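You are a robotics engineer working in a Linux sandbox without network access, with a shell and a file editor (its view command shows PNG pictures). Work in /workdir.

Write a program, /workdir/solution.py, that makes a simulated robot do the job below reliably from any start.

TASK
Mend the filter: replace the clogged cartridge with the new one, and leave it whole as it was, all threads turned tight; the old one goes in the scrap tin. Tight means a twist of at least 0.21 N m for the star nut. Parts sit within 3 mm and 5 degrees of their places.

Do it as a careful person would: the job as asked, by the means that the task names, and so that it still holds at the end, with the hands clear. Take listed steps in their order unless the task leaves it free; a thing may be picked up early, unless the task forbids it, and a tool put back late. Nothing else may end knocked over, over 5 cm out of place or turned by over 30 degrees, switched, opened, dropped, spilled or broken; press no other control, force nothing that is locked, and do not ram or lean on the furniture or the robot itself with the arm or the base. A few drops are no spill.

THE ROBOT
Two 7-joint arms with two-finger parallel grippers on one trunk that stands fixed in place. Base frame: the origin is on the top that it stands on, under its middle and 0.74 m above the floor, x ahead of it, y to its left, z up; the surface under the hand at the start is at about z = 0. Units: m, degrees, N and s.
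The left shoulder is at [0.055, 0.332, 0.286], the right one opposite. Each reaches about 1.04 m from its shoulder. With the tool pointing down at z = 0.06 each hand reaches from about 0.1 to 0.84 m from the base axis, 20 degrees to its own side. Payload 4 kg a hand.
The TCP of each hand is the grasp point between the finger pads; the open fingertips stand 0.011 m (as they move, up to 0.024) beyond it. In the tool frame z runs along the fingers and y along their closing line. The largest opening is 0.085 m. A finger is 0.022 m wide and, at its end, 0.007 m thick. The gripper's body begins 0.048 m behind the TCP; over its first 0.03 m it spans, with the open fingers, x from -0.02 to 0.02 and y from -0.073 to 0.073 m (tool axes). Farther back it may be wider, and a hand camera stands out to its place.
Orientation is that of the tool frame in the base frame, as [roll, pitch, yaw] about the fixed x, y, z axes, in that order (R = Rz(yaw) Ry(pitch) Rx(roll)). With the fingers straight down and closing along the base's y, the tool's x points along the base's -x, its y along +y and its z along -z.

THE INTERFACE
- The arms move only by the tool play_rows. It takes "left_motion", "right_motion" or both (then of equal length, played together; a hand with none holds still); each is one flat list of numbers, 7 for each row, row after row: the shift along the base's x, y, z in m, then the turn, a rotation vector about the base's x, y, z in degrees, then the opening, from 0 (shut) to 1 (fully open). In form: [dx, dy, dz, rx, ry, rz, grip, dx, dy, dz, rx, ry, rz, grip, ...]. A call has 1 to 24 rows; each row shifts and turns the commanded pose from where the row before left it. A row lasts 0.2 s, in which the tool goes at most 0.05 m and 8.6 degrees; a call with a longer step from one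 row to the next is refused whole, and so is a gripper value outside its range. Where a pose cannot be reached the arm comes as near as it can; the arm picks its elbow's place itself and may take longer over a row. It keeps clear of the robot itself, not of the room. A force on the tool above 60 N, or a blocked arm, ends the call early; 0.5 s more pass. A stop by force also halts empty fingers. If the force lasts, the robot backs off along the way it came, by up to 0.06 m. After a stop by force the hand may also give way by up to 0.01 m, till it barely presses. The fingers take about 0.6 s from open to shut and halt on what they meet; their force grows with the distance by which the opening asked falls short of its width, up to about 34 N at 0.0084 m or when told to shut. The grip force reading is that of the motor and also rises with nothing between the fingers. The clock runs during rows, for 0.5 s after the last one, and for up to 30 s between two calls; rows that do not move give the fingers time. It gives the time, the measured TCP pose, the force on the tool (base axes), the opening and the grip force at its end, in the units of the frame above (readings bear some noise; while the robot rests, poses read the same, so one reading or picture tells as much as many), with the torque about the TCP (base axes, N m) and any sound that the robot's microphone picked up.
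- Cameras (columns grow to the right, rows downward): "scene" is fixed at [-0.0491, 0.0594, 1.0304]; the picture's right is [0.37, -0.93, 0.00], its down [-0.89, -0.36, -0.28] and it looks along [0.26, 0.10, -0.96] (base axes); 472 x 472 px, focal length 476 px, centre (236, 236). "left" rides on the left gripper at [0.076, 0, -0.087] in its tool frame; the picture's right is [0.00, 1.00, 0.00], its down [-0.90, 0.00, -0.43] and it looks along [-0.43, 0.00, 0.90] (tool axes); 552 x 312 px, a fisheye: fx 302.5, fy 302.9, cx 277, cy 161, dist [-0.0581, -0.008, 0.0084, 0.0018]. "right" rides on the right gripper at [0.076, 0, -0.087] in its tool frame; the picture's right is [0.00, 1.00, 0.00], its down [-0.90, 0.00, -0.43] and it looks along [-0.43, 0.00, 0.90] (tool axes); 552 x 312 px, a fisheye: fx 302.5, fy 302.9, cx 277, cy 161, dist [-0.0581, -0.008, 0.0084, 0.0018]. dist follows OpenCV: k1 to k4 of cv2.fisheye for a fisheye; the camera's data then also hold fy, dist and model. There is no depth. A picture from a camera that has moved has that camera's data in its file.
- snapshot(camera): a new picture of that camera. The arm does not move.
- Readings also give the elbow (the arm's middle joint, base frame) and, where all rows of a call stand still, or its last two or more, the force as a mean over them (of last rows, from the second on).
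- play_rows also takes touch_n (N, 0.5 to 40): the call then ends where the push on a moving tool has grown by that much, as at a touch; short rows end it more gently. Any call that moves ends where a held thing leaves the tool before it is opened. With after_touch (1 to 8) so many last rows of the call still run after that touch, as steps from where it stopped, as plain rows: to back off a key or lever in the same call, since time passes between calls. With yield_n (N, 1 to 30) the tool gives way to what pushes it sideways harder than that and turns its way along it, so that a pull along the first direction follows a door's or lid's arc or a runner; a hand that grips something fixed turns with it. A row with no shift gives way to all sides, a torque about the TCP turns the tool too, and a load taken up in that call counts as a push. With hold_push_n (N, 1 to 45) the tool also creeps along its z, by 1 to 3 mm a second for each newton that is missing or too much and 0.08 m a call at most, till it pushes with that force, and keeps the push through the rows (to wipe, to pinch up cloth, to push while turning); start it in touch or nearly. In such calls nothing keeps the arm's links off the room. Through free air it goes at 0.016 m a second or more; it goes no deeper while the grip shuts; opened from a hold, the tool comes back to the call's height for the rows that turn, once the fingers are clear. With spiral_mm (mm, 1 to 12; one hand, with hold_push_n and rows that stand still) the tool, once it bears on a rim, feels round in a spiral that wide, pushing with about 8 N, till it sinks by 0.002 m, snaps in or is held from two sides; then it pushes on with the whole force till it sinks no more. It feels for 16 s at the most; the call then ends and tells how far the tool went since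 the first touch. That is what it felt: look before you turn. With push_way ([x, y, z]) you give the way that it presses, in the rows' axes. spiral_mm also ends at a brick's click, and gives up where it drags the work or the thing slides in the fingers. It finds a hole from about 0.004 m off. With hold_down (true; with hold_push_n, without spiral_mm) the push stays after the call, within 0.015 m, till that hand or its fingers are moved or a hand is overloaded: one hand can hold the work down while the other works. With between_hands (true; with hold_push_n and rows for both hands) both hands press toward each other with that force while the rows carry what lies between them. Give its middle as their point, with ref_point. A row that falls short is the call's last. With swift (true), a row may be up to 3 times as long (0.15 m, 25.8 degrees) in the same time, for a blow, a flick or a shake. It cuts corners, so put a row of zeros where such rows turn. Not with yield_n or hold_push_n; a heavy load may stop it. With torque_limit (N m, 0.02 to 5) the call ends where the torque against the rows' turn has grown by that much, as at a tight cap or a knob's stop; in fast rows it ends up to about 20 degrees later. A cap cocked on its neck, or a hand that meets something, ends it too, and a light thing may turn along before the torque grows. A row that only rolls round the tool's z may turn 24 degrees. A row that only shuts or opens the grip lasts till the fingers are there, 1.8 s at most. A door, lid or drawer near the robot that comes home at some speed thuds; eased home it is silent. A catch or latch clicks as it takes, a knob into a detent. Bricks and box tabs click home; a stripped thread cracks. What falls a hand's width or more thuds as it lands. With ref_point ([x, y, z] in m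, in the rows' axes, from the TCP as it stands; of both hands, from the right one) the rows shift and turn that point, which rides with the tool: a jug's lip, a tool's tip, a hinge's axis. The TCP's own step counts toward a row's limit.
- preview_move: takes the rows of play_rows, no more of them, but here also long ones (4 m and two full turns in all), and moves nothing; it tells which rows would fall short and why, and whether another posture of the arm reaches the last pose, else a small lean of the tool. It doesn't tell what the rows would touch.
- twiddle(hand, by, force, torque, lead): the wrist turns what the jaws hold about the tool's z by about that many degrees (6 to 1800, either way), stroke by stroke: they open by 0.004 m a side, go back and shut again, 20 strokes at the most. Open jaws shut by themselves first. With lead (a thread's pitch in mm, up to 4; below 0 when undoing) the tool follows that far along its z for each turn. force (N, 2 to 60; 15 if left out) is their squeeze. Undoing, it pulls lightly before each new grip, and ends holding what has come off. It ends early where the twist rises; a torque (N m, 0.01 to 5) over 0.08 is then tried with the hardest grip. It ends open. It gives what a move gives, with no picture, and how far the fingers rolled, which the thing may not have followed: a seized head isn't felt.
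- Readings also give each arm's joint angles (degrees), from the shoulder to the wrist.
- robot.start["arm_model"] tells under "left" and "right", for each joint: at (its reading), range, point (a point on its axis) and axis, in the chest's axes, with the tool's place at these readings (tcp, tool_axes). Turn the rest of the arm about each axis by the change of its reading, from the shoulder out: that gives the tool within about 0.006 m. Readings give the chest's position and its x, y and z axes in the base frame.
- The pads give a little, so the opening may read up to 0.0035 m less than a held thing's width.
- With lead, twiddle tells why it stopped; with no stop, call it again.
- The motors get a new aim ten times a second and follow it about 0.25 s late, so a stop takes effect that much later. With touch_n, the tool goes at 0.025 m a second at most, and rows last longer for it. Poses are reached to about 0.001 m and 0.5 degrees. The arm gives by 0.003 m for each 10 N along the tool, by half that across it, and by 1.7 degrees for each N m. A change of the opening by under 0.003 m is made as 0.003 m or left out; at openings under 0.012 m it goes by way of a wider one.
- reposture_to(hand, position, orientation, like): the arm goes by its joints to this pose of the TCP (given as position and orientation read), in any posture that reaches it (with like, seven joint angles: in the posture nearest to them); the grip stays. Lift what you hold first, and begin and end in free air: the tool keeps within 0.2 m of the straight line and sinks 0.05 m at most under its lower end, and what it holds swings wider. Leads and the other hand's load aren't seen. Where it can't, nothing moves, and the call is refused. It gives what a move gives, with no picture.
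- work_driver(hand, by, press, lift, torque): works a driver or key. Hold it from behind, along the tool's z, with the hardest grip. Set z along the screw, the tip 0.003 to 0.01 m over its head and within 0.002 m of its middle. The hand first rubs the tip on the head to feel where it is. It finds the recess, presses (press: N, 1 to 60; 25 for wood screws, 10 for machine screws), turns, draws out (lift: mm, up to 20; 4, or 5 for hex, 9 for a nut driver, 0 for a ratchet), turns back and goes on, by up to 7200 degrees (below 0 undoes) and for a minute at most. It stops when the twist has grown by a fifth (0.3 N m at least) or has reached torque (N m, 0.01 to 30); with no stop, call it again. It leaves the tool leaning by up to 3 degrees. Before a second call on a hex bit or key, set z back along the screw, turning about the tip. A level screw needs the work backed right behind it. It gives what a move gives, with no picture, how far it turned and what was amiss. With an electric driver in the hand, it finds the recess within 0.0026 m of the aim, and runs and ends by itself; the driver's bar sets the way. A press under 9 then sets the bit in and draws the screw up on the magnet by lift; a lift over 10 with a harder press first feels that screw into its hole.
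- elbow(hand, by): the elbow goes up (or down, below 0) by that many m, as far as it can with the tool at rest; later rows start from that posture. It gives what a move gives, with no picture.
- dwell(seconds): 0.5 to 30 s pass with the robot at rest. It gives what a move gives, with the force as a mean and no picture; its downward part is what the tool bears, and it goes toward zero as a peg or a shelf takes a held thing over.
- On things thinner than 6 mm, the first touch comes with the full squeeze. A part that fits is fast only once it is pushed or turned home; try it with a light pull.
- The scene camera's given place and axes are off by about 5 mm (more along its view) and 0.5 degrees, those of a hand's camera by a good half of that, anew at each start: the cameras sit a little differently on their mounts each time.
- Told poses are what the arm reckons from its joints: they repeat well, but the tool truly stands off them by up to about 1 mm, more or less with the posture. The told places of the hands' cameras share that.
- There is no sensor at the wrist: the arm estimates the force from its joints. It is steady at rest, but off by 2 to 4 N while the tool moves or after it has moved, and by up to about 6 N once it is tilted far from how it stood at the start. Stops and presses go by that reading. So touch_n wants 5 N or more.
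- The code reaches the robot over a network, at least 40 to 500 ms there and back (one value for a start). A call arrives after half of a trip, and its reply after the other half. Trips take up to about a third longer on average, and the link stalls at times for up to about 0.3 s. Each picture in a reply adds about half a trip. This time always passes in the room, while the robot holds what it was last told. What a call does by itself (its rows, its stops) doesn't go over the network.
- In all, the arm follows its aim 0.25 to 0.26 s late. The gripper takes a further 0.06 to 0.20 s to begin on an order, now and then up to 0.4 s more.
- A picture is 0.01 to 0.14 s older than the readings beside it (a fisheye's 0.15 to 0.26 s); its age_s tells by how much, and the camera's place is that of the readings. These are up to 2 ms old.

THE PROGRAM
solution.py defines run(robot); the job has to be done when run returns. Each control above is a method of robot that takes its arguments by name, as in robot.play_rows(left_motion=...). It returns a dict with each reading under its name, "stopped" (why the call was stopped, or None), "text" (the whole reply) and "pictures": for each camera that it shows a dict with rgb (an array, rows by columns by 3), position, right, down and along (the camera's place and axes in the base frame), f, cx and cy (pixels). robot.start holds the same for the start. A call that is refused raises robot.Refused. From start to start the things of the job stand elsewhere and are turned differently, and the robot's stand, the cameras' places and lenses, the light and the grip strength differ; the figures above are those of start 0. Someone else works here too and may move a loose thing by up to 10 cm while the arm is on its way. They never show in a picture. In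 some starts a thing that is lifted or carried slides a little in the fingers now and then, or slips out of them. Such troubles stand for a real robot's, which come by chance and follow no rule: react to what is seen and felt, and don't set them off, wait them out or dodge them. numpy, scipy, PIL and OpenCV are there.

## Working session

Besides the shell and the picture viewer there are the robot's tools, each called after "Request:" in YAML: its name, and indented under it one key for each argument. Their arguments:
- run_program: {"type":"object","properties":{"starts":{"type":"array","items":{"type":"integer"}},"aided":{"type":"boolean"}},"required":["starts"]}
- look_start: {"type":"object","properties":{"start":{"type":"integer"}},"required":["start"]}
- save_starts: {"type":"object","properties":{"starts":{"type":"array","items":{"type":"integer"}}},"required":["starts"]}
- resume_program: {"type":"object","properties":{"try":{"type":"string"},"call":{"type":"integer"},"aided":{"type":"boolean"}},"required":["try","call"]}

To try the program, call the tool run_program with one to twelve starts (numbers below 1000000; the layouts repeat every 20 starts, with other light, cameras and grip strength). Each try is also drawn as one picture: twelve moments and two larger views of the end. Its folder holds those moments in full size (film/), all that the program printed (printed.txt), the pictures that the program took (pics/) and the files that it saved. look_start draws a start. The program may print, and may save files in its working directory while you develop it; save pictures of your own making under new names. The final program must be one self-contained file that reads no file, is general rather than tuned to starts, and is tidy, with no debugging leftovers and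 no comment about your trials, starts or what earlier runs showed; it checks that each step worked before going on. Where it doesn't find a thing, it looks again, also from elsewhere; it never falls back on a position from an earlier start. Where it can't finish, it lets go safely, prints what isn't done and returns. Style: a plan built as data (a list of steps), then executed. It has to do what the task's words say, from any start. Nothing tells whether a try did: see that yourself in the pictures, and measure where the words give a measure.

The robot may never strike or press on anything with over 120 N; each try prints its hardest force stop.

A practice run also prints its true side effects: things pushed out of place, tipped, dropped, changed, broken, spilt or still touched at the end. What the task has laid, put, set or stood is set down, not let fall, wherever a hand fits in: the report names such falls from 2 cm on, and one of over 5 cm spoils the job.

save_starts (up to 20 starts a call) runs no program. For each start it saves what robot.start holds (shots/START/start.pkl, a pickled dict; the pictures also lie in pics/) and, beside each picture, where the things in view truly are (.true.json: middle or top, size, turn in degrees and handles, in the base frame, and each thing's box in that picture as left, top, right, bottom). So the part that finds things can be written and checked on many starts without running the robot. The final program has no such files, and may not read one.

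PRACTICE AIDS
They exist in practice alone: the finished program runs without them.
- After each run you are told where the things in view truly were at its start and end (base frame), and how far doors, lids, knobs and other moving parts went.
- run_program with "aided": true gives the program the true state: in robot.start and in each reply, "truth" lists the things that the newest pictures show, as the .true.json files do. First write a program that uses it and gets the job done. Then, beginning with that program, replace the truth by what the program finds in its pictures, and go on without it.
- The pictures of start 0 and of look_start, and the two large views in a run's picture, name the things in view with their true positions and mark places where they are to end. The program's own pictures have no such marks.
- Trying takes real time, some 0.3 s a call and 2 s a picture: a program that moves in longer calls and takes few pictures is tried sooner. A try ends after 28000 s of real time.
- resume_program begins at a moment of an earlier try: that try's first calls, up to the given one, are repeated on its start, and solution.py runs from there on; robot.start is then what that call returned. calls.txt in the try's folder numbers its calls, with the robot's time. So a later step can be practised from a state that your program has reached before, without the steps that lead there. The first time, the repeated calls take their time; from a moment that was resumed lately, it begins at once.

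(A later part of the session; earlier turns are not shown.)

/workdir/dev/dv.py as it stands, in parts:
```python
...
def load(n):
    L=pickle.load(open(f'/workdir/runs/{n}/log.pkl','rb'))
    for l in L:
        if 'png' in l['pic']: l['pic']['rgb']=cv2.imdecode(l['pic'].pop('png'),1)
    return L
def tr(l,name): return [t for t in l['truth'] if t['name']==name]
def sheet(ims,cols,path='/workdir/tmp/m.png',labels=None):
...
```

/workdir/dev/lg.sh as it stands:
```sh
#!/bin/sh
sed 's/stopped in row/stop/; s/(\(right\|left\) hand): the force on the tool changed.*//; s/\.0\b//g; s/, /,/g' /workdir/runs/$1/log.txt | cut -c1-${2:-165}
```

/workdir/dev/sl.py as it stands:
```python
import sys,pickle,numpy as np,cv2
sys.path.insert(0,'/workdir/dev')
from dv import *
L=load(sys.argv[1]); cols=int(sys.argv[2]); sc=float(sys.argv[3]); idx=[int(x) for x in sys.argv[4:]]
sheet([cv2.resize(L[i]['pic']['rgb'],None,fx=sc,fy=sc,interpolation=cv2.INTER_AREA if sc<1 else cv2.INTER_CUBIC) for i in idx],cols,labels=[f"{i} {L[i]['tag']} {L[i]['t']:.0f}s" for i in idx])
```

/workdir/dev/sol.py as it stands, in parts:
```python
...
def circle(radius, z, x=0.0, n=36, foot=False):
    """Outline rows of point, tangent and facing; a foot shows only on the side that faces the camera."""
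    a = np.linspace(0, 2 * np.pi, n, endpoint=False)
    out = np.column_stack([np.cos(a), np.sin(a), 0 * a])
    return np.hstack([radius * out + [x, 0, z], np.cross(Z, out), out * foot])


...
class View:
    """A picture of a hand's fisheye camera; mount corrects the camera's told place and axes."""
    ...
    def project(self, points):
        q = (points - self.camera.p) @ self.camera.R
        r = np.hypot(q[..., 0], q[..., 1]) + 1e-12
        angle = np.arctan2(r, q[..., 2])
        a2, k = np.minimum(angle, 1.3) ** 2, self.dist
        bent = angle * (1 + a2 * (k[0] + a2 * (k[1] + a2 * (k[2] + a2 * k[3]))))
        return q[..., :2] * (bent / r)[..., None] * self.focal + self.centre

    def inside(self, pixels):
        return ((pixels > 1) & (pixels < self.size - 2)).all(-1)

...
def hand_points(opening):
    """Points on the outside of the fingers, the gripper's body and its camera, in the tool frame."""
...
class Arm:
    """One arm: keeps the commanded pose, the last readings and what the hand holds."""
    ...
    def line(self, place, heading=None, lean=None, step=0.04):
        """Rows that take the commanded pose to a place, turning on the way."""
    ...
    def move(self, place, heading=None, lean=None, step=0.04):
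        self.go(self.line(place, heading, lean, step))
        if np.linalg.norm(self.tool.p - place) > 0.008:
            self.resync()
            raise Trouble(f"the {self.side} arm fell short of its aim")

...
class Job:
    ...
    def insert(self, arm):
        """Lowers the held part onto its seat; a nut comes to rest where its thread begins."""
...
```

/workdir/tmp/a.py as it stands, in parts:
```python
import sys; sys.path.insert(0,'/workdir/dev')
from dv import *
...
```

Request:
run_program:
  starts: [62,66,69,70,67,65]
  aided: true

```text
start 62: the program ran to its end; ended at 586 s after 258 calls; force stops 0; side effects: flt nut1 on the floor; picture: runs/022_start62/film.png
truly, at the start (base frame, m): new cartridge middle [0.23, -0.132, 0.049], turned -53.0 degrees; clear sleeve middle [0.36, 0.0, 0.087], turned -90.0 degrees; filter head middle [0.36, 0.0, 0.155], turned -90.0 degrees; star nut middle [0.36, 0.058, 0.163], turned -90.0 degrees; star nut middle [0.36, -0.058, 0.163], turned -90.0 degrees; clogged cartridge middle [0.36, 0.0, 0.087], turned -90.0 degrees; flt scrap top [0.27, 0.266, 0.004], turned -129.0 degrees; scrap tin middle [0.27, 0.266, 0.02], turned -129.0 degrees; wine filter leaflet middle [0.627, -0.107, 0.133], turned -88.0 degrees
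truly, at the end (base frame, m):

start 66: the program ran to its end; ended at 883 s after 337 calls; force stops 0; side effects: none; picture: runs/022_start66/film.png
truly, at the start (base frame, m): new cartridge middle [0.357, -0.336, 0.049], turned 169.0 degrees; clear sleeve middle [0.36, 0.0, 0.087], turned -90.0 degrees; filter head middle [0.36, 0.0, 0.155], turned -90.0 degrees; star nut middle [0.36, 0.058, 0.163], turned -90.0 degrees; star nut middle [0.36, -0.058, 0.163], turned -90.0 degrees; clogged cartridge middle [0.36, 0.0, 0.087], turned -90.0 degrees; flt scrap top [0.344, 0.192, 0.004], turned -77.0 degrees; scrap tin middle [0.344, 0.192, 0.02], turned -77.0 degrees
truly, at the end (base frame, m):

start 69: the program ran to its end; ended at 484 s after 202 calls; force stops 0; side effects: none; picture: runs/022_start69/film.png
truly, at the start (base frame, m): new cartridge middle [0.297, -0.189, 0.049], turned 128.0 degrees; clear sleeve middle [0.36, 0.05, 0.087], turned -90.0 degrees; filter head middle [0.36, 0.05, 0.155], turned -90.0 degrees; star nut middle [0.36, 0.108, 0.163], turned -90.0 degrees; star nut middle [0.36, -0.008, 0.163], turned -90.0 degrees; clogged cartridge middle [0.36, 0.05, 0.087], turned -90.0 degrees; flt scrap top [0.297, 0.388, 0.004], turned -88.0 degrees; scrap tin middle [0.297, 0.388, 0.02], turned -88.0 degrees
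truly, at the end (base frame, m): new cartridge middle [0.396, -0.075, 0.02], turned 109.0 degrees; clear sleeve middle [0.36, 0.05, 0.087], turned -90.0 degrees; filter head middle [0.36, 0.05, 0.156], turned -90.0 degrees; star nut middle [0.36, 0.108, 0.163], turned -90.0 degrees; star nut middle [0.367, -0.15, 0.009], turned 77.0 degrees; clogged cartridge middle [0.36, 0.05, 0.087], turned -90.0 degrees; flt scrap top [0.297, 0.388, 0.004], turned -88.0 degrees; scrap tin middle [0.297, 0.388, 0.02], turned -88.0 degrees; wine filter leaflet middle [0.619, 0.168, 0.133], turned -90.0 degrees

start 70: the program ran to its end; ended at 715 s after 325 calls; force stops 0; side effects: flt new on the floor; flt old was dropped, not set down; picture: runs/022_start70/film.png
truly, at the start (base frame, m): new cartridge middle [0.377, -0.256, 0.049], turned -162.0 degrees; clear sleeve middle [0.36, -0.1, 0.087], turned -90.0 degrees; filter head middle [0.36, -0.1, 0.155], turned -90.0 degrees; star nut middle [0.36, -0.042, 0.163], turned -90.0 degrees; star nut middle [0.36, -0.158, 0.163], turned -90.0 degrees; clogged cartridge middle [0.36, -0.1, 0.087], turned -90.0 degrees; flt scrap top [0.304, 0.224, 0.004], turned -65.0 degrees; wine filter leaflet middle [0.585, -0.174, 0.133], turned -101.0 degrees
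truly, at the end (base frame, m): new cartridge middle [0.385, 0.725, -0.691], turned 40.0 degrees; clear sleeve middle [0.396, 0.08, 0.055], turned -111.0 degrees; filter head middle [0.074, -0.112, 0.019], turned -38.0 degrees; star nut middle [0.274, 0.016, 0.009], turned -120.0 degrees; star nut middle [0.053, -0.27, 0.015], turned -142.0 degrees; clogged cartridge middle [0.48, 0.012, 0.02], turned 31.0 degrees; flt scrap top [0.304, 0.224, 0.004], turned -65.0 degrees; wine filter leaflet middle [0.586, -0.174, 0.133], turned -101.0 degrees; scrap tin middle [0.304, 0.224, 0.02], turned -65.0 degrees

start 67: the program ran to its end; ended at 544 s after 242 calls; force stops 0; side effects: none; picture: runs/022_start67/film.png
truly, at the start (base frame, m): new cartridge middle [0.444, -0.251, 0.049], turned -138.0 degrees; clear sleeve middle [0.31, 0.05, 0.087], turned -90.0 degrees; filter head middle [0.31, 0.05, 0.155], turned -90.0 degrees; star nut middle [0.31, 0.108, 0.163], turned -90.0 degrees; star nut middle [0.31, -0.008, 0.163], turned -90.0 degrees; clogged cartridge middle [0.31, 0.05, 0.087], turned -90.0 degrees; flt scrap top [0.312, 0.308, 0.004], turned -75.0 degrees; wine filter leaflet middle [0.544, 0.176, 0.133], turned -93.0 degrees; scrap tin middle [0.312, 0.308, 0.02], turned -75.0 degrees
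truly, at the end (base frame, m):

start 65: the program ran to its end; ended at 727 s after 330 calls; force stops 0; side effects: flt old was dropped, not set down; flt tube was dropped, not set down; flt head was dropped, not set down; picture: runs/022_start65/film.png
truly, at the start (base frame, m): new cartridge middle [0.37, -0.118, 0.049], turned 159.0 degrees; clear sleeve middle [0.36, 0.1, 0.087], turned -90.0 degrees; filter head middle [0.36, 0.1, 0.155], turned -90.0 degrees; star nut middle [0.36, 0.158, 0.163], turned -90.0 degrees; star nut middle [0.36, 0.042, 0.163], turned -90.0 degrees; clogged cartridge middle [0.36, 0.1, 0.087], turned -90.0 degrees; flt scrap top [0.29, 0.448, 0.004], turned -101.0 degrees
truly, at the end (base frame, m): new cartridge middle [0.447, 0.016, 0.02], turned 123.0 degrees; clear sleeve middle [0.321, -0.424, 0.029], turned -6.0 degrees; filter head middle [0.203, -0.065, 0.019], turned 118.0 degrees; star nut middle [0.615, -0.557, 0.015], turned 123.0 degrees; star nut middle [0.451, 0.071, 0.009], turned -180.0 degrees; clogged cartridge middle [0.324, -0.095, 0.02], turned -19.0 degrees; flt scrap top [0.29, 0.448, 0.004], turned -101.0 degrees; wine filter leaflet middle [0.587, 0.195, 0.133], turned -83.0 degrees; scrap tin middle [0.29, 0.448, 0.02], turned -101.0 degrees
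```

```bash
cd /workdir; grep "^DROP\|^END\|Error\|TROUBLE" runs/022_*/log.txt | sed 's/runs.022_start//; s/.log.txt//; s/\.0\b//g; s/, /,/g' | cut -c1-150
```

```text
62:DROP new cartridge lift from [230,-131,0] z 0.16 at [228,-133] -> ([0.207,-0.197,0.02],90,-19) pic 12
62:DROP right star nut travel from [360,-58,161] z 0.31 at [317,-191] -> ([0.281,-0.096,0.013],45,111) pic 20
62:DROP left star nut lift from [360,58,161] z 0.24 at [360,58] -> ([0.36,0.058,0.17],0,158) pic 28
62:DROP left star nut travel from [360,58,161] z 0.31 at [313,-132] -> ([0.329,-0.1,0.015],90,-20) pic 36
62:DROP head travel from [360,0,137] z 0.31 at [294,-88] -> [] pic 44
62:DROP sleeve travel from [360,-0,32] z 0.31 at [309,-85] -> [] pic 50
62:DROP clogged cartridge lift from [360,-0,38] z 0.22 at [361,-0] -> [] pic 56
62:END 258 calls 585.9 s; cpu 8 elbow y,z 0.362 0.4698 q1 117.7
65:DROP new cartridge lift from [371,-118,0] z 0.17 at [370,-116] -> ([0.367,-0.12,0.049],0,154) pic 12
65:DROP new cartridge lift from [367,-120,1] z 0.30 at [366,-119] -> ([0.437,-0.112,0.02],90,98) pic 20
65:DROP right star nut travel from [361,42,161] z 0.31 at [462,62] -> ([0.456,0.062,0.009],180,177) pic 28
65:DROP left star nut travel from [360,158,161] z 0.31 at [369,-17] -> ([0.615,-0.557,0.015],90,123) pic 36
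65:DROP head travel from [360,100,137] z 0.31 at [368,-185] -> ([0.381,-0.158,0.019],0,-92) pic 44
65:DROP head lift from [381,-157,1] z 0.30 at [378,-155] -> ([0.203,-0.065,0.019],0,118) pic 52
65:DROP sleeve lift from [361,99,32] z 0.19 at [358,101] -> ([0.36,0.1,0.087],0,-90) pic 60
65:DROP sleeve travel from [360,99,32] z 0.31 at [342,-204] -> ([0.321,-0.424,0.029],90,-6) pic 68
65:DROP clogged cartridge travel from [360,100,38] z 0.31 at [351,-66] -> ([0.324,-0.095,0.02],90,-19) pic 76
65:END 330 calls 726.1 s; cpu 11 elbow y,z 0.4128 0.5018 q1 125.8
66:DROP new cartridge lift from [357,-336,0] z 0.16 at [357,-337] -> ([0.357,-0.335,0.049],0,170) pic 12
66:DROP new cartridge travel from [358,-335,1] z 0.31 at [359,-160] -> ([0.47,-0.14,0.02],90,176) pic 20
66:DROP right star nut travel from [360,-58,161] z 0.31 at [308,-133] -> ([0.319,-0.122,0.009],0,140) pic 28
66:TROUBLE #141 334s the fingers met something at the right star nut
66:DROP left star nut lift from [360,58,161] z 0.24 at [360,58] -> ([0.36,0.058,0.17],0,162) pic 38
66:TROUBLE #252 728s the left star nut does not come off
66:DROP head lift from [360,0,137] z 0.23 at [361,0] -> ([0.36,0,0.156],0,-90) pic 49
66:DROP head travel from [360,1,138] z 0.31 at [292,-172] -> [] pic 57
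66:DROP sleeve lift from [360,0,32] z 0.20 at [361,-0] -> [] pic 63
66:TROUBLE #336 880s the fingers did not close on the clogged cartridge
66:END 337 calls 883 s; cpu 10 elbow y,z 0.3631 0.504 q1 93.7
67:DROP new cartridge travel from [444,-252,0] z 0.31 at [330,8] -> ([0.358,-0.103,0.02],90,-172) pic 12
67:DROP right star nut travel from [311,-8,161] z 0.31 at [391,64] -> ([0.358,0.142,0.013],45,96) pic 20
67:DROP left star nut travel from [311,108,161] z 0.31 at [367,-87] -> [] pic 28
67:DROP head lift from [311,50,137] z 0.28 at [312,50] -> [] pic 34
67:TROUBLE #204 464s the sleeve is nowhere to be seen
67:TROUBLE #242 544s the clogged cartridge is nowhere to be seen
67:END 242 calls 543.6 s; cpu 12 elbow y,z 0.347 0.5069 q1 119.2
69:DROP new cartridge travel from [297,-189,0] z 0.31 at [336,-38] -> ([0.396,-0.075,0.02],90,109) pic 12
69:DROP right star nut travel from [359,-8,161] z 0.31 at [308,-185] -> ([0.367,-0.15,0.009],180,77) pic 20
69:TROUBLE #112 276s the fingers met something at the left star nut
69:TROUBLE #123 291s the fingers met something at the head
69:TROUBLE #164 392s the sleeve is nowhere to be seen
69:TROUBLE #202 484s the clogged cartridge is nowhere to be seen
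69:END 202 calls 483.5 s; cpu 11 elbow y,z 0.4469 0.503 q1 109.8
70:DROP new cartridge travel from [377,-258,0] z 0.31 at [360,-104] -> ([0.385,0.725,-0.691],180,40) pic 12
70:TROUBLE #44 95s the right arm fell short of its aim
70:TROUBLE #45 96s the right arm fell short of its aim
70:DROP right star nut lift from [360,-159,161] z 0.28 at [360,-159] -> ([0.36,-0.158,0.17],0,145) pic 18
70:DROP right star nut travel from [360,-159,161] z 0.31 at [324,-6] -> ([0.377,-0.07,0.169],90,-13) pic 26
70:DROP left star nut travel from [360,-43,161] z 0.31 at [264,-47] -> ([0.053,-0.27,0.015],90,-141) pic 34
70:TROUBLE #164 440s the right arm fell short of its aim
70:TROUBLE #165 443s the right arm fell short of its aim
70:DROP head lift from [360,-100,137] z 0.27 at [359,-100] -> ([0.36,-0.099,0.156],0,-90) pic 40
70:DROP head travel from [359,-100,138] z 0.31 at [276,-41] -> ([0.074,-0.112,0.019],0,-38) pic 48
70:DROP sleeve lift from [360,-101,32] z 0.24 at [358,-100] -> ([0.36,-0.1,0.087],0,-86) pic 56
70:DROP sleeve lift from [360,-101,32] z 0.23 at [360,-100] -> ([0.36,-0.1,0.087],0,-81) pic 64
70:DROP clogged cartridge travel from [360,-101,38] z 0.31 at [398,58] -> ([0.48,0.012,0.02],90,31) pic 78
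70:END 325 calls 714.8 s; cpu 12 elbow y,z 0.362 0.5038 q1 108.3
```

```bash
cd /workdir; dev/lg.sh 022_start66 | sed -n 28,75p; echo; dev/lg.sh 022_start69 | sed -n 20,50p
```

```text
  grasp right 90 0
  sight[32] right star nut True [0.67,0.67,0.32,0.35,0.23] [319,-122,0] err [-0.3,-0.3,0] tilt 0/0
  sight[33] right star nut True [0.77,0.77,0.23,0.26,0.21,0.19,0.24] [319,-122,0] err [0.3,-0.1,0] tilt 0/0
   #141 334s r {'touch_n': 10} [321.1,-118.9,69.5] F [-1.2,0.6,1] Tz 0.03 w 0.0504 stop 3 
TROUBLE #141 334s the fingers met something at the right star nut
free_hands [] #141 334s
take ['left star nut'] #142 338s
  grasp right 270 0
  sight[34] left star nut True [0.62] [360,59,154] err [0.3,0.9,-0] tilt 0/0
  sight[35] left star nut True [0.63] [360,58,154] err [0.2,0,-0] tilt 0/0
   #153 357s r {'touch_n': 10} [360.2,58.2,180.6] F [-0.9,-0.4,-0.5] Tz 0.13 w 0.0504  
unscrew ['right','left star nut'] #154 357s
  hold[37] [0.62,0.63,0.63] [-1.5,-0.1,28] lean 0.2 err [1.8,0.8,-1.8] tilt 0/0
DROP left star nut lift from [360,58,161] z 0.24 at [360,58] -> ([0.36,0.058,0.17],0,162) pic 38
take ['left star nut'] #194 500s
  grasp right 270 0
  sight[42] left star nut True [0.61] [360,58,161] err [0.4,-0.1,0] tilt 0/0
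  sight[43] left star nut True [0.71] [360,58,161] err [0,-0.4,0] tilt 0/0
   #203 516s r {'touch_n': 10} [359.8,57.9,184.8] F [-0.9,-0.4,-0.3] Tz 0.22 w 0.0504  
unscrew ['right','left star nut'] #204 516s
TROUBLE #252 728s the left star nut does not come off
free_hands [] #252 728s
take ['head'] #253 731s
  grasp right 270 0
  sight[45] head True [0.68] [361,1,137] err [0.5,0.8,-0.5] tilt 0/0 yaw -0.2
  sight[46] head True [0.65] [360,0,137] err [0.1,0.5,-0.5] tilt 0/0 yaw -0.2
   #263 748s r {'touch_n': 10} [359.8,0.9,159] F [-0.6,-0.4,-0.6] Tz 0.03 w 0.0852  
  hold[48] [0.41,0.42,0.54] [-0.9,-0.8,22.9] lean 6 err [-0.3,0.2,-0.3] tilt 6/5.9 yaw -0.2
DROP head lift from [360,0,137] z 0.23 at [361,0] -> ([0.36,0,0.156],0,-90) pic 49
take ['head'] #281 783s
  grasp right 270 0
  sight[53] head True [0.68] [360,1,138] err [0.5,0.7,0] tilt 0/0 yaw 0
  sight[54] head True [0.64] [360,1,138] err [-0.2,0.7,0] tilt 0/0 yaw 0
   #292 801s r {'touch_n': 10} [359.1,0.7,159.3] F [-0.3,-0.7,0.1] Tz 0.29 w 0.0852  
  hold[56] [0.45,0.51,0.54] [-0.6,-0.4,24.1] lean 0.1 err [-0.2,0.7,-0.9] tilt 3/0 yaw 0
DROP head travel from [360,1,138] z 0.31 at [292,-172] -> [] pic 57
take ['sleeve'] #302 823s
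  grasp right 270 0
  sight[59] sleeve True [0.86] [360,-0,32] 
  sight[60] sleeve True [0.81] [360,0,32] 
   #311 837s r {'touch_n': 10} [359.7,0.3,136] F [-0.4,-0.3,-1.2] Tz 0.16 w 0.0852  
  hold[62] [0.73,0.74,0.74] [-0.7,-0.4,104.5] lean 0.2 
DROP sleeve lift from [360,0,32] z 0.20 at [361,-0] -> [] pic 63
take ['clogged cartridge'] #323 862s
  grasp right 270 0
  sight[65] clogged cartridge True [0.76] [360,0,38] 
  sight[66] clogged cartridge True [0.75] [360,0,38] 
   #334 878s r {'touch_n': 10} [359.7,0.3,135.8] F [-1.8,0.4,-0.6] Tz 0.13 w 0.0699  

take ['left star nut'] #100 256s
  grasp right 270 0
  sight[24] left star nut True [0.61] [359,109,154] err [-1.2,0.6,0] tilt 0/0
  sight[25] left star nut True [0.59] [359,108,154] err [-1.5,0.3,0] tilt 0/0
   #112 276s r {'touch_n': 10} [358.3,108,185.5] F [-1,-2.3,0.9] Tz 0.02 w 0.0504  
TROUBLE #112 276s the fingers met something at the left star nut
free_hands [] #112 276s
take ['head'] #113 278s
  grasp right 270 0
  sight[26] head True [0.69] [359,51,137] err [-1.2,0.9,-0.5] tilt 0/0 yaw -0.2
  sight[27] head True [0.65] [359,51,137] err [-0.9,1.3,-0.5] tilt 0/0 yaw -0.2
   #123 291s r {'touch_n': 10} [358.7,50.8,166.5] F [-1.7,-0.9,0.9] Tz -0.1 w 0.0852  
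TROUBLE #123 291s the fingers met something at the head
free_hands [] #123 291s
take ['sleeve'] #124 294s
  grasp right 270 0
  sight[28] sleeve False [0.15] [359,50,32] err [-0.5,0,0] tilt 0/0
hunt ['sleeve'] #128 298s
   #137 325s reposture_to None None None [239.6,-138.5,423.2] [45,-7,-1,91,-0,96,134]
TROUBLE #164 392s the sleeve is nowhere to be seen
free_hands [] #164 392s
take ['clogged cartridge'] #164 392s
  grasp right 270 0
  sight[42] clogged cartridge False [0.21] [359,50,38] err [-0.5,0,-0.5] tilt 0/0
hunt ['clogged cartridge'] #169 402s
TROUBLE #202 484s the clogged cartridge is nowhere to be seen
free_hands [] #202 484s
END 202 calls 483.5 s; cpu 11 elbow y,z 0.4469 0.503 q1 109.8
```

View /workdir/runs/022_start62/film.png

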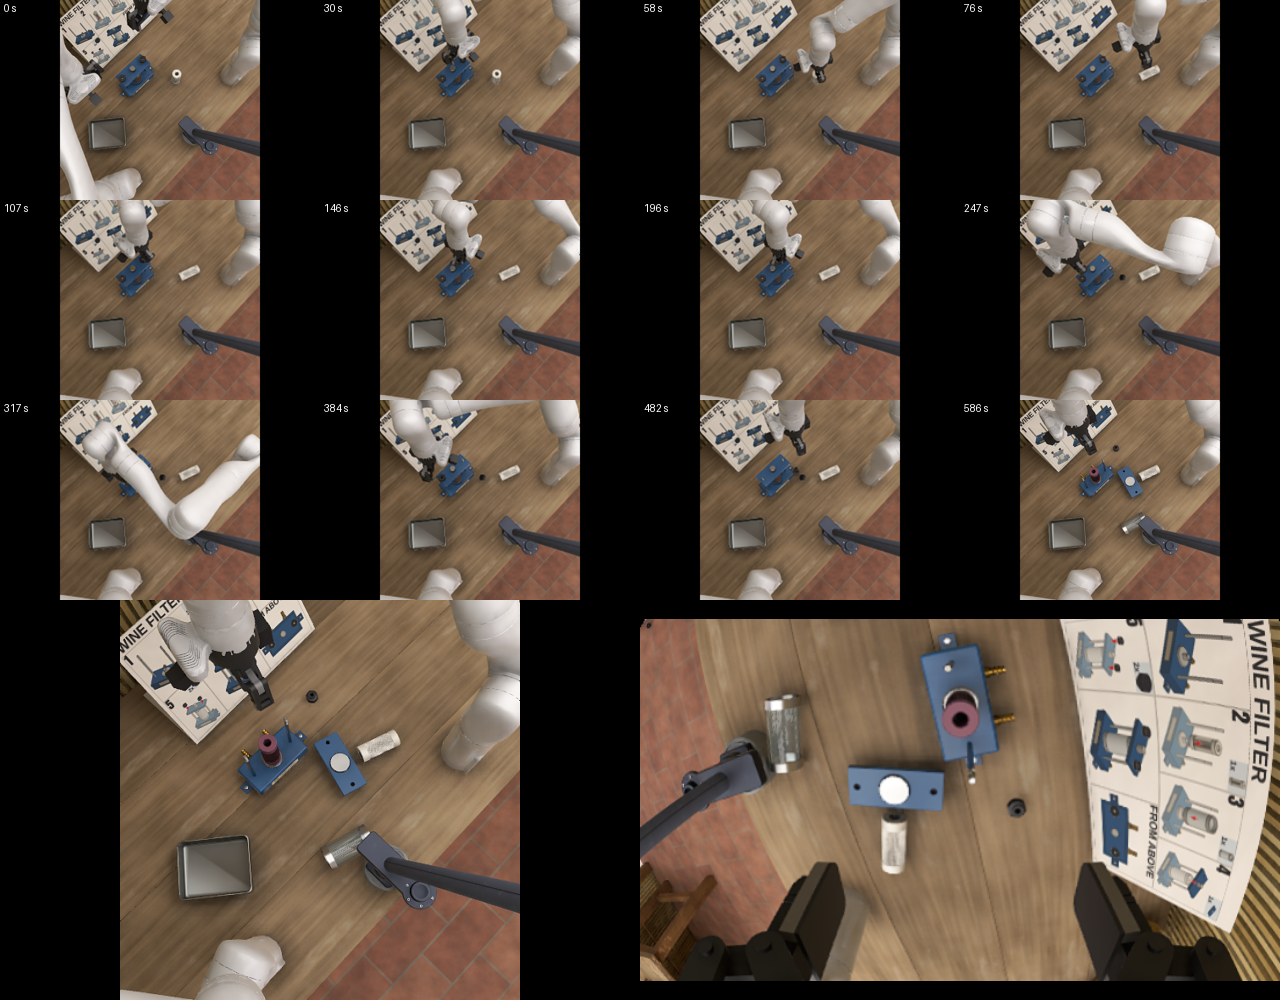

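```bash
cd /workdir; ls runs/022_start66 runs/022_start66/film; sed -n 128,146p runs/022_start66/calls.txt | cut -c1-200; python dev/sl.py 022_start66 2 1 28 31 32 33
```

```text
runs/022_start66:
calls.txt
film
film.png
log.pkl
log.txt
pics
printed.txt
solution.py

runs/022_start66/film:
00_0s.png
01_43s.png
02_72s.png
03_109s.png
04_158s.png
05_203s.png
06_284s.png
07_353s.png
08_498s.png
09_695s.png
10_773s.png
11_883s.png
128 316.4 s play_rows
129 316.8 s snapshot
130 318.7 s play_rows
131 321.0 s play_rows
132 322.6 s play_rows
133 323.9 s play_rows
134 324.3 s snapshot
135 326.9 s play_rows
136 327.3 s snapshot
137 329.1 s play_rows
138 330.4 s play_rows
139 331.6 s play_rows
140 332.9 s play_rows
141 334.4 s play_rows
142 337.9 s play_rows
143 343.6 s play_rows
144 344.7 s play_rows
145 346.2 s play_rows
146 347.5 s play_rows
```

View /workdir/tmp/m.png

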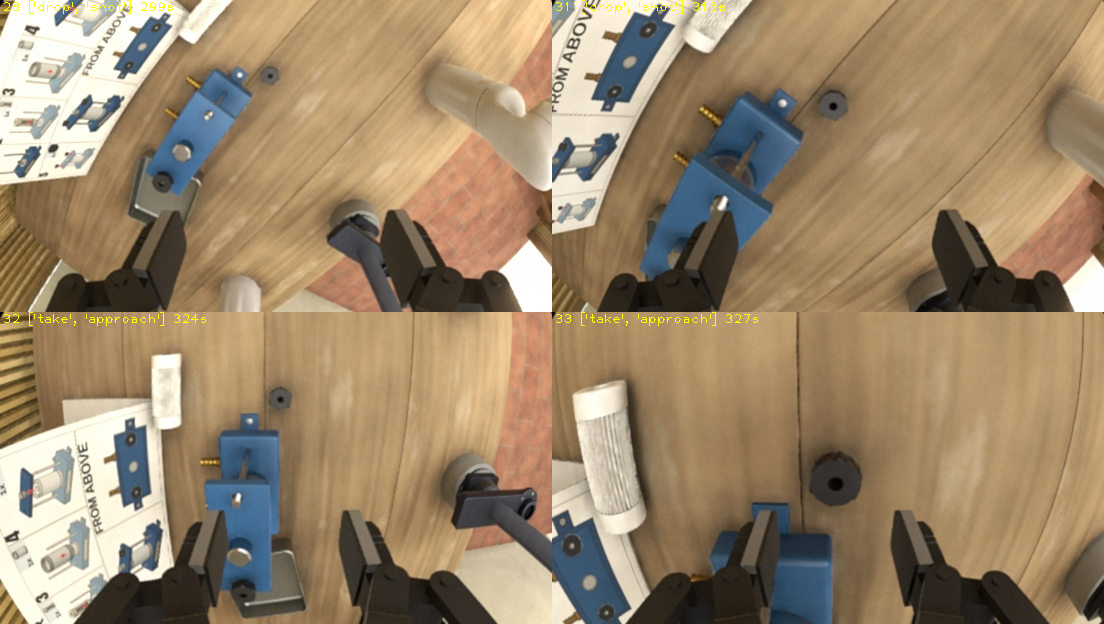

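View /workdir/runs/022_start66/film/07_353s.png

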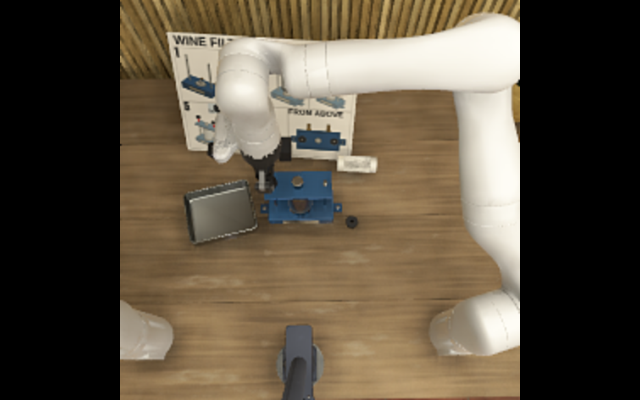

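```bash
cd /workdir; cat > dev/t3.py <<'E'


def run(robot):
    import pickle
    out=[]
    r=robot.start
    L=Arm(robot,'left'); L.move(np.array([0.3,0.42,0.45]))
    for name,R in (('a',np.column_stack([X,-Z,Y])),('b',np.column_stack([Z,X,Y]))):
        e=Rotation.from_matrix(R).as_euler('xyz',degrees=True)
        try:
            r=robot.reposture_to(hand='right',position=[0.22,0.2,0.62],orientation=[float(x) for x in e])
        except robot.Refused as ex: print(ex); continue
        for g in (1.0,0.5):
            r=robot.play_rows(right_motion=[0,0,0,0,0,0,g]*3)
            s=robot.snapshot(camera='scene')
            out.append(dict(pic=s['pictures']['scene'],p=r['right_position'],o=r['right_orientation'],w=r['right_width']))
    pickle.dump(out,open('hand.pkl','wb'))
E
cat dev/sol.py dev/t3.py > solution.py
```

```text
(no output)
```

Request:
run_program:
  starts: [62]
  aided: true

```text
start 62: the program ran to its end; ended at 21 s after 11 calls; force stops 0; side effects: none; picture: runs/023_start62/film.png
truly, at the start (base frame, m): new cartridge middle [0.23, -0.132, 0.049], turned -53.0 degrees; clear sleeve middle [0.36, 0.0, 0.087], turned -90.0 degrees; filter head middle [0.36, 0.0, 0.155], turned -90.0 degrees; star nut middle [0.36, 0.058, 0.163], turned -90.0 degrees; star nut middle [0.36, -0.058, 0.163], turned -90.0 degrees; clogged cartridge middle [0.36, 0.0, 0.087], turned -90.0 degrees; flt scrap top [0.27, 0.266, 0.004], turned -129.0 degrees; scrap tin middle [0.27, 0.266, 0.02], turned -129.0 degrees; wine filter leaflet middle [0.627, -0.107, 0.133], turned -88.0 degrees
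truly, at the end (base frame, m): new cartridge middle [0.23, -0.132, 0.049], turned -53.0 degrees; clear sleeve middle [0.36, 0.0, 0.087], turned -90.0 degrees; filter head middle [0.36, 0.0, 0.155], turned -90.0 degrees; star nut middle [0.36, 0.058, 0.163], turned -90.0 degrees; star nut middle [0.36, -0.058, 0.163], turned -90.0 degrees; clogged cartridge middle [0.36, 0.0, 0.087], turned -90.0 degrees; flt scrap top [0.27, 0.266, 0.004], turned -129.0 degrees
<frozen runpy>:88: UserWarning: Gimbal lock detected. Setting third angle to zero since it is not possible to uniquely determine all angles.
```

```bash
cd /workdir/dev; cat > ../tmp/hand.py <<'E'
import sys; sys.path.insert(0,'/workdir/dev')
from dv import *
O=pickle.load(open('/workdir/runs/023_start62/hand.pkl','rb'))
ims=[]
for k,o in enumerate(O):
    pic=o['pic']; R=Rotation.from_euler('xyz',o['o'],degrees=True).as_matrix(); p=np.array(o['p'])
    C=np.column_stack([pic[x] for x in('right','down','along')]); c=np.array(pic['position'])
    ax=0 if k<2 else 1
    # rectify onto the plane through the tool axis
    zs=np.arange(0.04,-0.34,-0.0005); xs=np.arange(-0.12,0.12,0.0005)
    P=p+zs[None,:,None]*R[:,2]+xs[:,None,None]*R[:,ax]
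    q=(P-c)@C; uv=(q[...,:2]/q[...,2:]*pic['f']+[pic['cx']-.5,pic['cy']-.5]).astype(np.float32)
    im=cv2.remap(pic['rgb'],uv[...,0],uv[...,1],cv2.INTER_CUBIC); im=(255*(im/255.)**0.7).astype(np.uint8)
    for z in np.arange(0,-0.33,-0.05): u=int((0.04-z)/0.0005); cv2.line(im,(u,0),(u,12),(255,255,0),1); cv2.putText(im,'%.2f'%z,(u+2,24),1,0.9,(255,255,0))
    for x in (-0.1,-0.05,0,0.05,0.1): v=int((x+0.12)/0.0005); cv2.line(im,(0,v),(760,v),(0,255,255),1); cv2.putText(im,'%.2f'%x,(2,v-2),1,0.9,(0,255,255))
    for h in hand_points(o['w']): cv2.circle(im,(int((0.04-h[2])/0.0005),int((h[ax]+0.12)/0.0005)),2,(255,0,0),-1)
    ims.append(im); print(p,o['o'],o['w'],(c-p)@R)
sheet([ims[0],ims[2],ims[1],ims[3]],2)
E
python ../tmp/hand.py
```

```text
[0.22 0.2  0.62] [-89.9, -0.2, 0.1] 0.0852 [-0.19 -0.49 -0.04]
[0.22 0.2  0.62] [-89.9, -0.2, 0.1] 0.0427 [-0.19 -0.49 -0.04]
[0.22 0.2  0.62] [165.8, -90.0, 103.9] 0.0847 [ 0.49 -0.19 -0.04]
[0.22 0.2  0.62] [166.7, -90.0, 103.1] 0.0425 [ 0.49 -0.19 -0.04]
```

View /workdir/tmp/m.png

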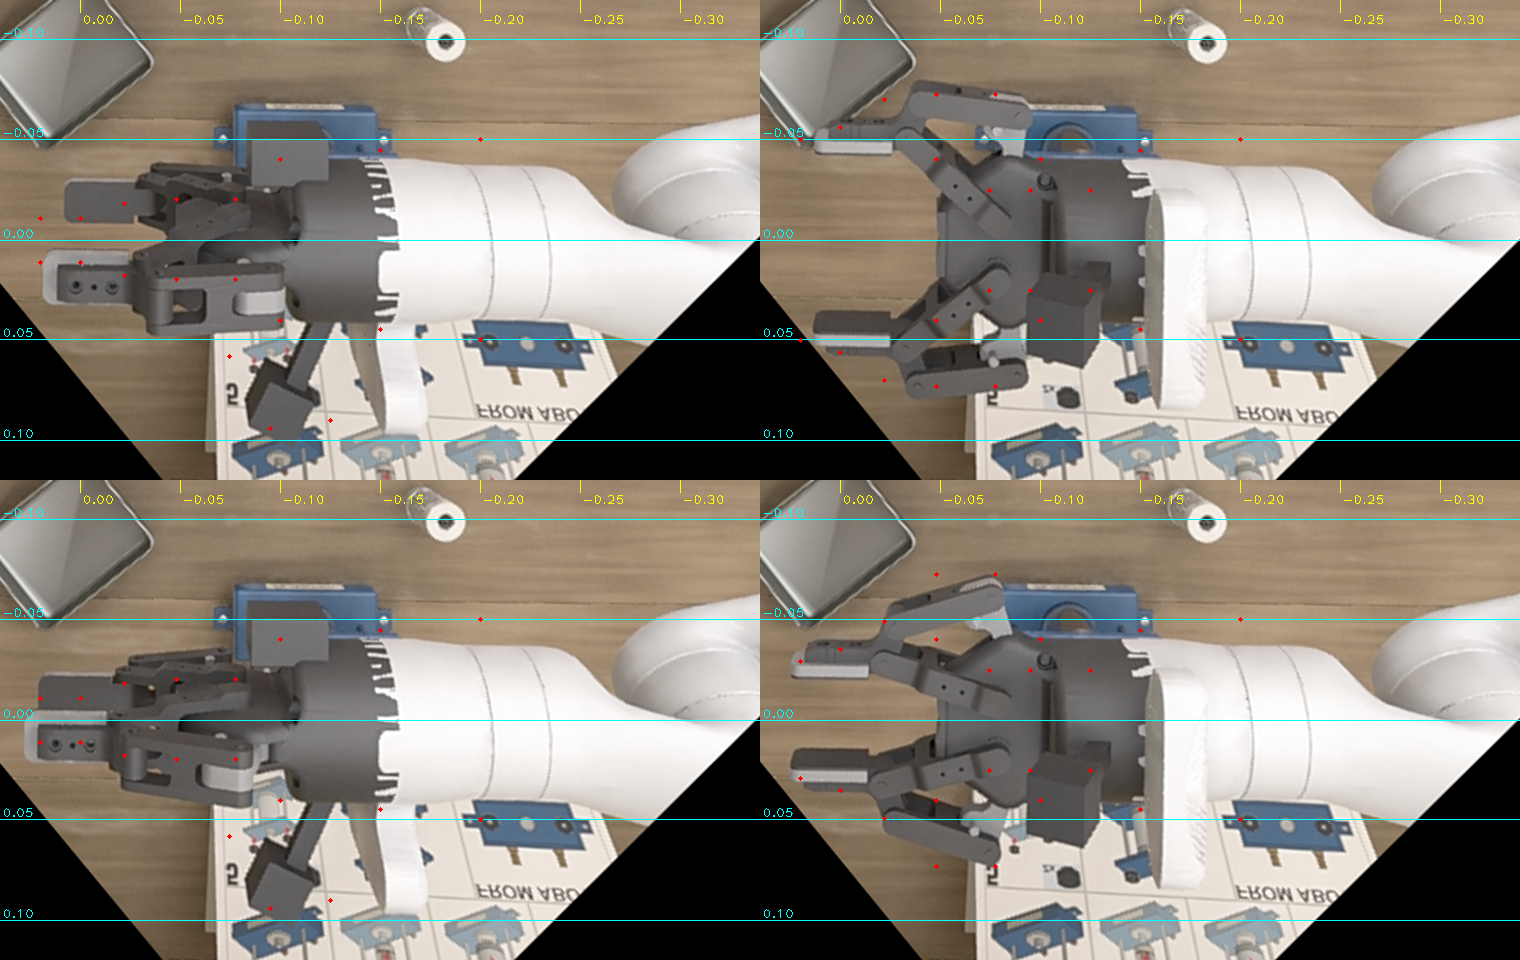

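```bash
cd /workdir/dev; cat > ../tmp/fall.py <<'E'
import sys,glob; sys.path.insert(0,'/workdir/dev')
from dv import *
name=sys.argv[1]; half=float(sys.argv[2]); out=[]; lab=[]
for n in sorted(glob.glob('/workdir/runs/022_*'))+['/workdir/runs/017_start46','/workdir/runs/017_start44']:
    n=n.split('/')[-1]; L=load(n); seen={}
    for i,l in enumerate(L):
        for t in tr(l,name):
            c=np.array(t['centre'])
            if t['tilt']<20 or c[2]<0 or l['load']: continue
            v=View(l['pic'],l['mount']); uv=v.project(c); d=np.linalg.norm(c-v.camera.p)
            if d<0.36 and v.inside(uv):
                key=tuple(np.round(c,2)); 
                if seen.get(key,0)>=2: continue
                seen[key]=seen.get(key,0)+1
                h=int(half*302/d); im=cv2.getRectSubPix(l['pic']['rgb'],(2*h,2*h),tuple(map(float,uv)))
                out.append(cv2.resize((255*(im/255.)**0.7).astype(np.uint8),(200,200),interpolation=cv2.INTER_CUBIC)); lab.append(f"{n[-2:]}:{i} t{t['tilt']} d{d:.2f}")
sheet(out[:28],7,labels=lab); print(len(out)); print(t)
E
python ../tmp/fall.py "star nut" 0.03
```

```text
29
{'name': 'star nut', 'centre': [0.369, 0.134, 0.009], 'size': [0.03, 0.03, 0.018], 'yaw': 55.0, 'tilt': 0, 'foot_top_z': [0.0, 0.018]}
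```

View /workdir/tmp/m.png

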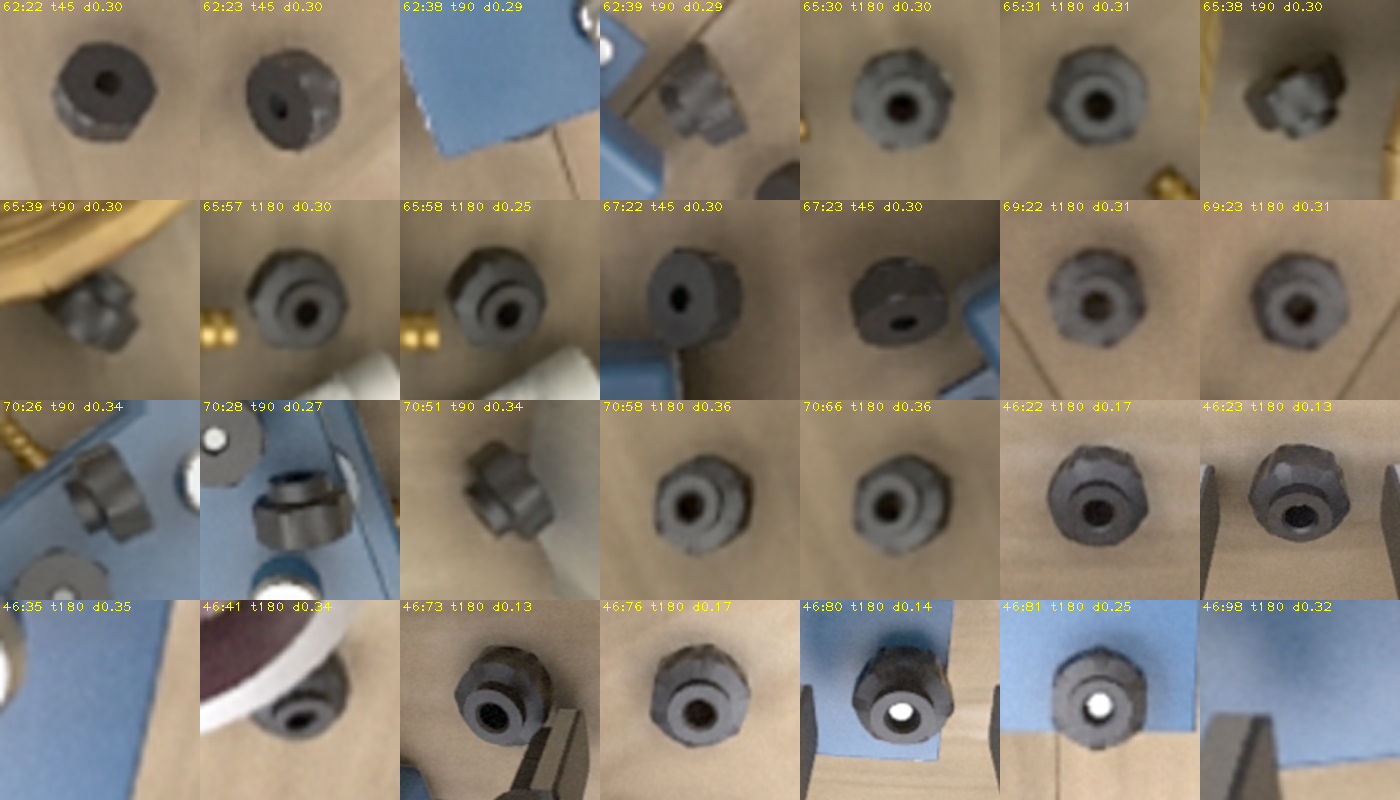

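```bash
cd /workdir/dev; sed -i 's/>=2: continue/>=int(sys.argv[3]): continue/; s/sheet(out\[:28\],7,labels=lab); print(len(out)); print(t)/pickle.dump((out,lab),open("\/workdir\/tmp\/f_"+name[:3]+".pkl","wb"))/' ../tmp/fall.py; python ../tmp/fall.py "clear sleeve" 0.075 4; python ../tmp/fall.py "clogged cartridge" 0.07 2; python ../tmp/fall.py "new cartridge" 0.07 1; python - <<'E'
from dv import *
O=[];B=[]
for k,n in (('cle',4),('clo',4),('new',6)):
    o,l=pickle.load(open(f'/workdir/tmp/f_{k}.pkl','rb')); O+=o[:n]; B+=l[:n]
sheet(O,7,labels=B)
E
```

```text
(no output)
```

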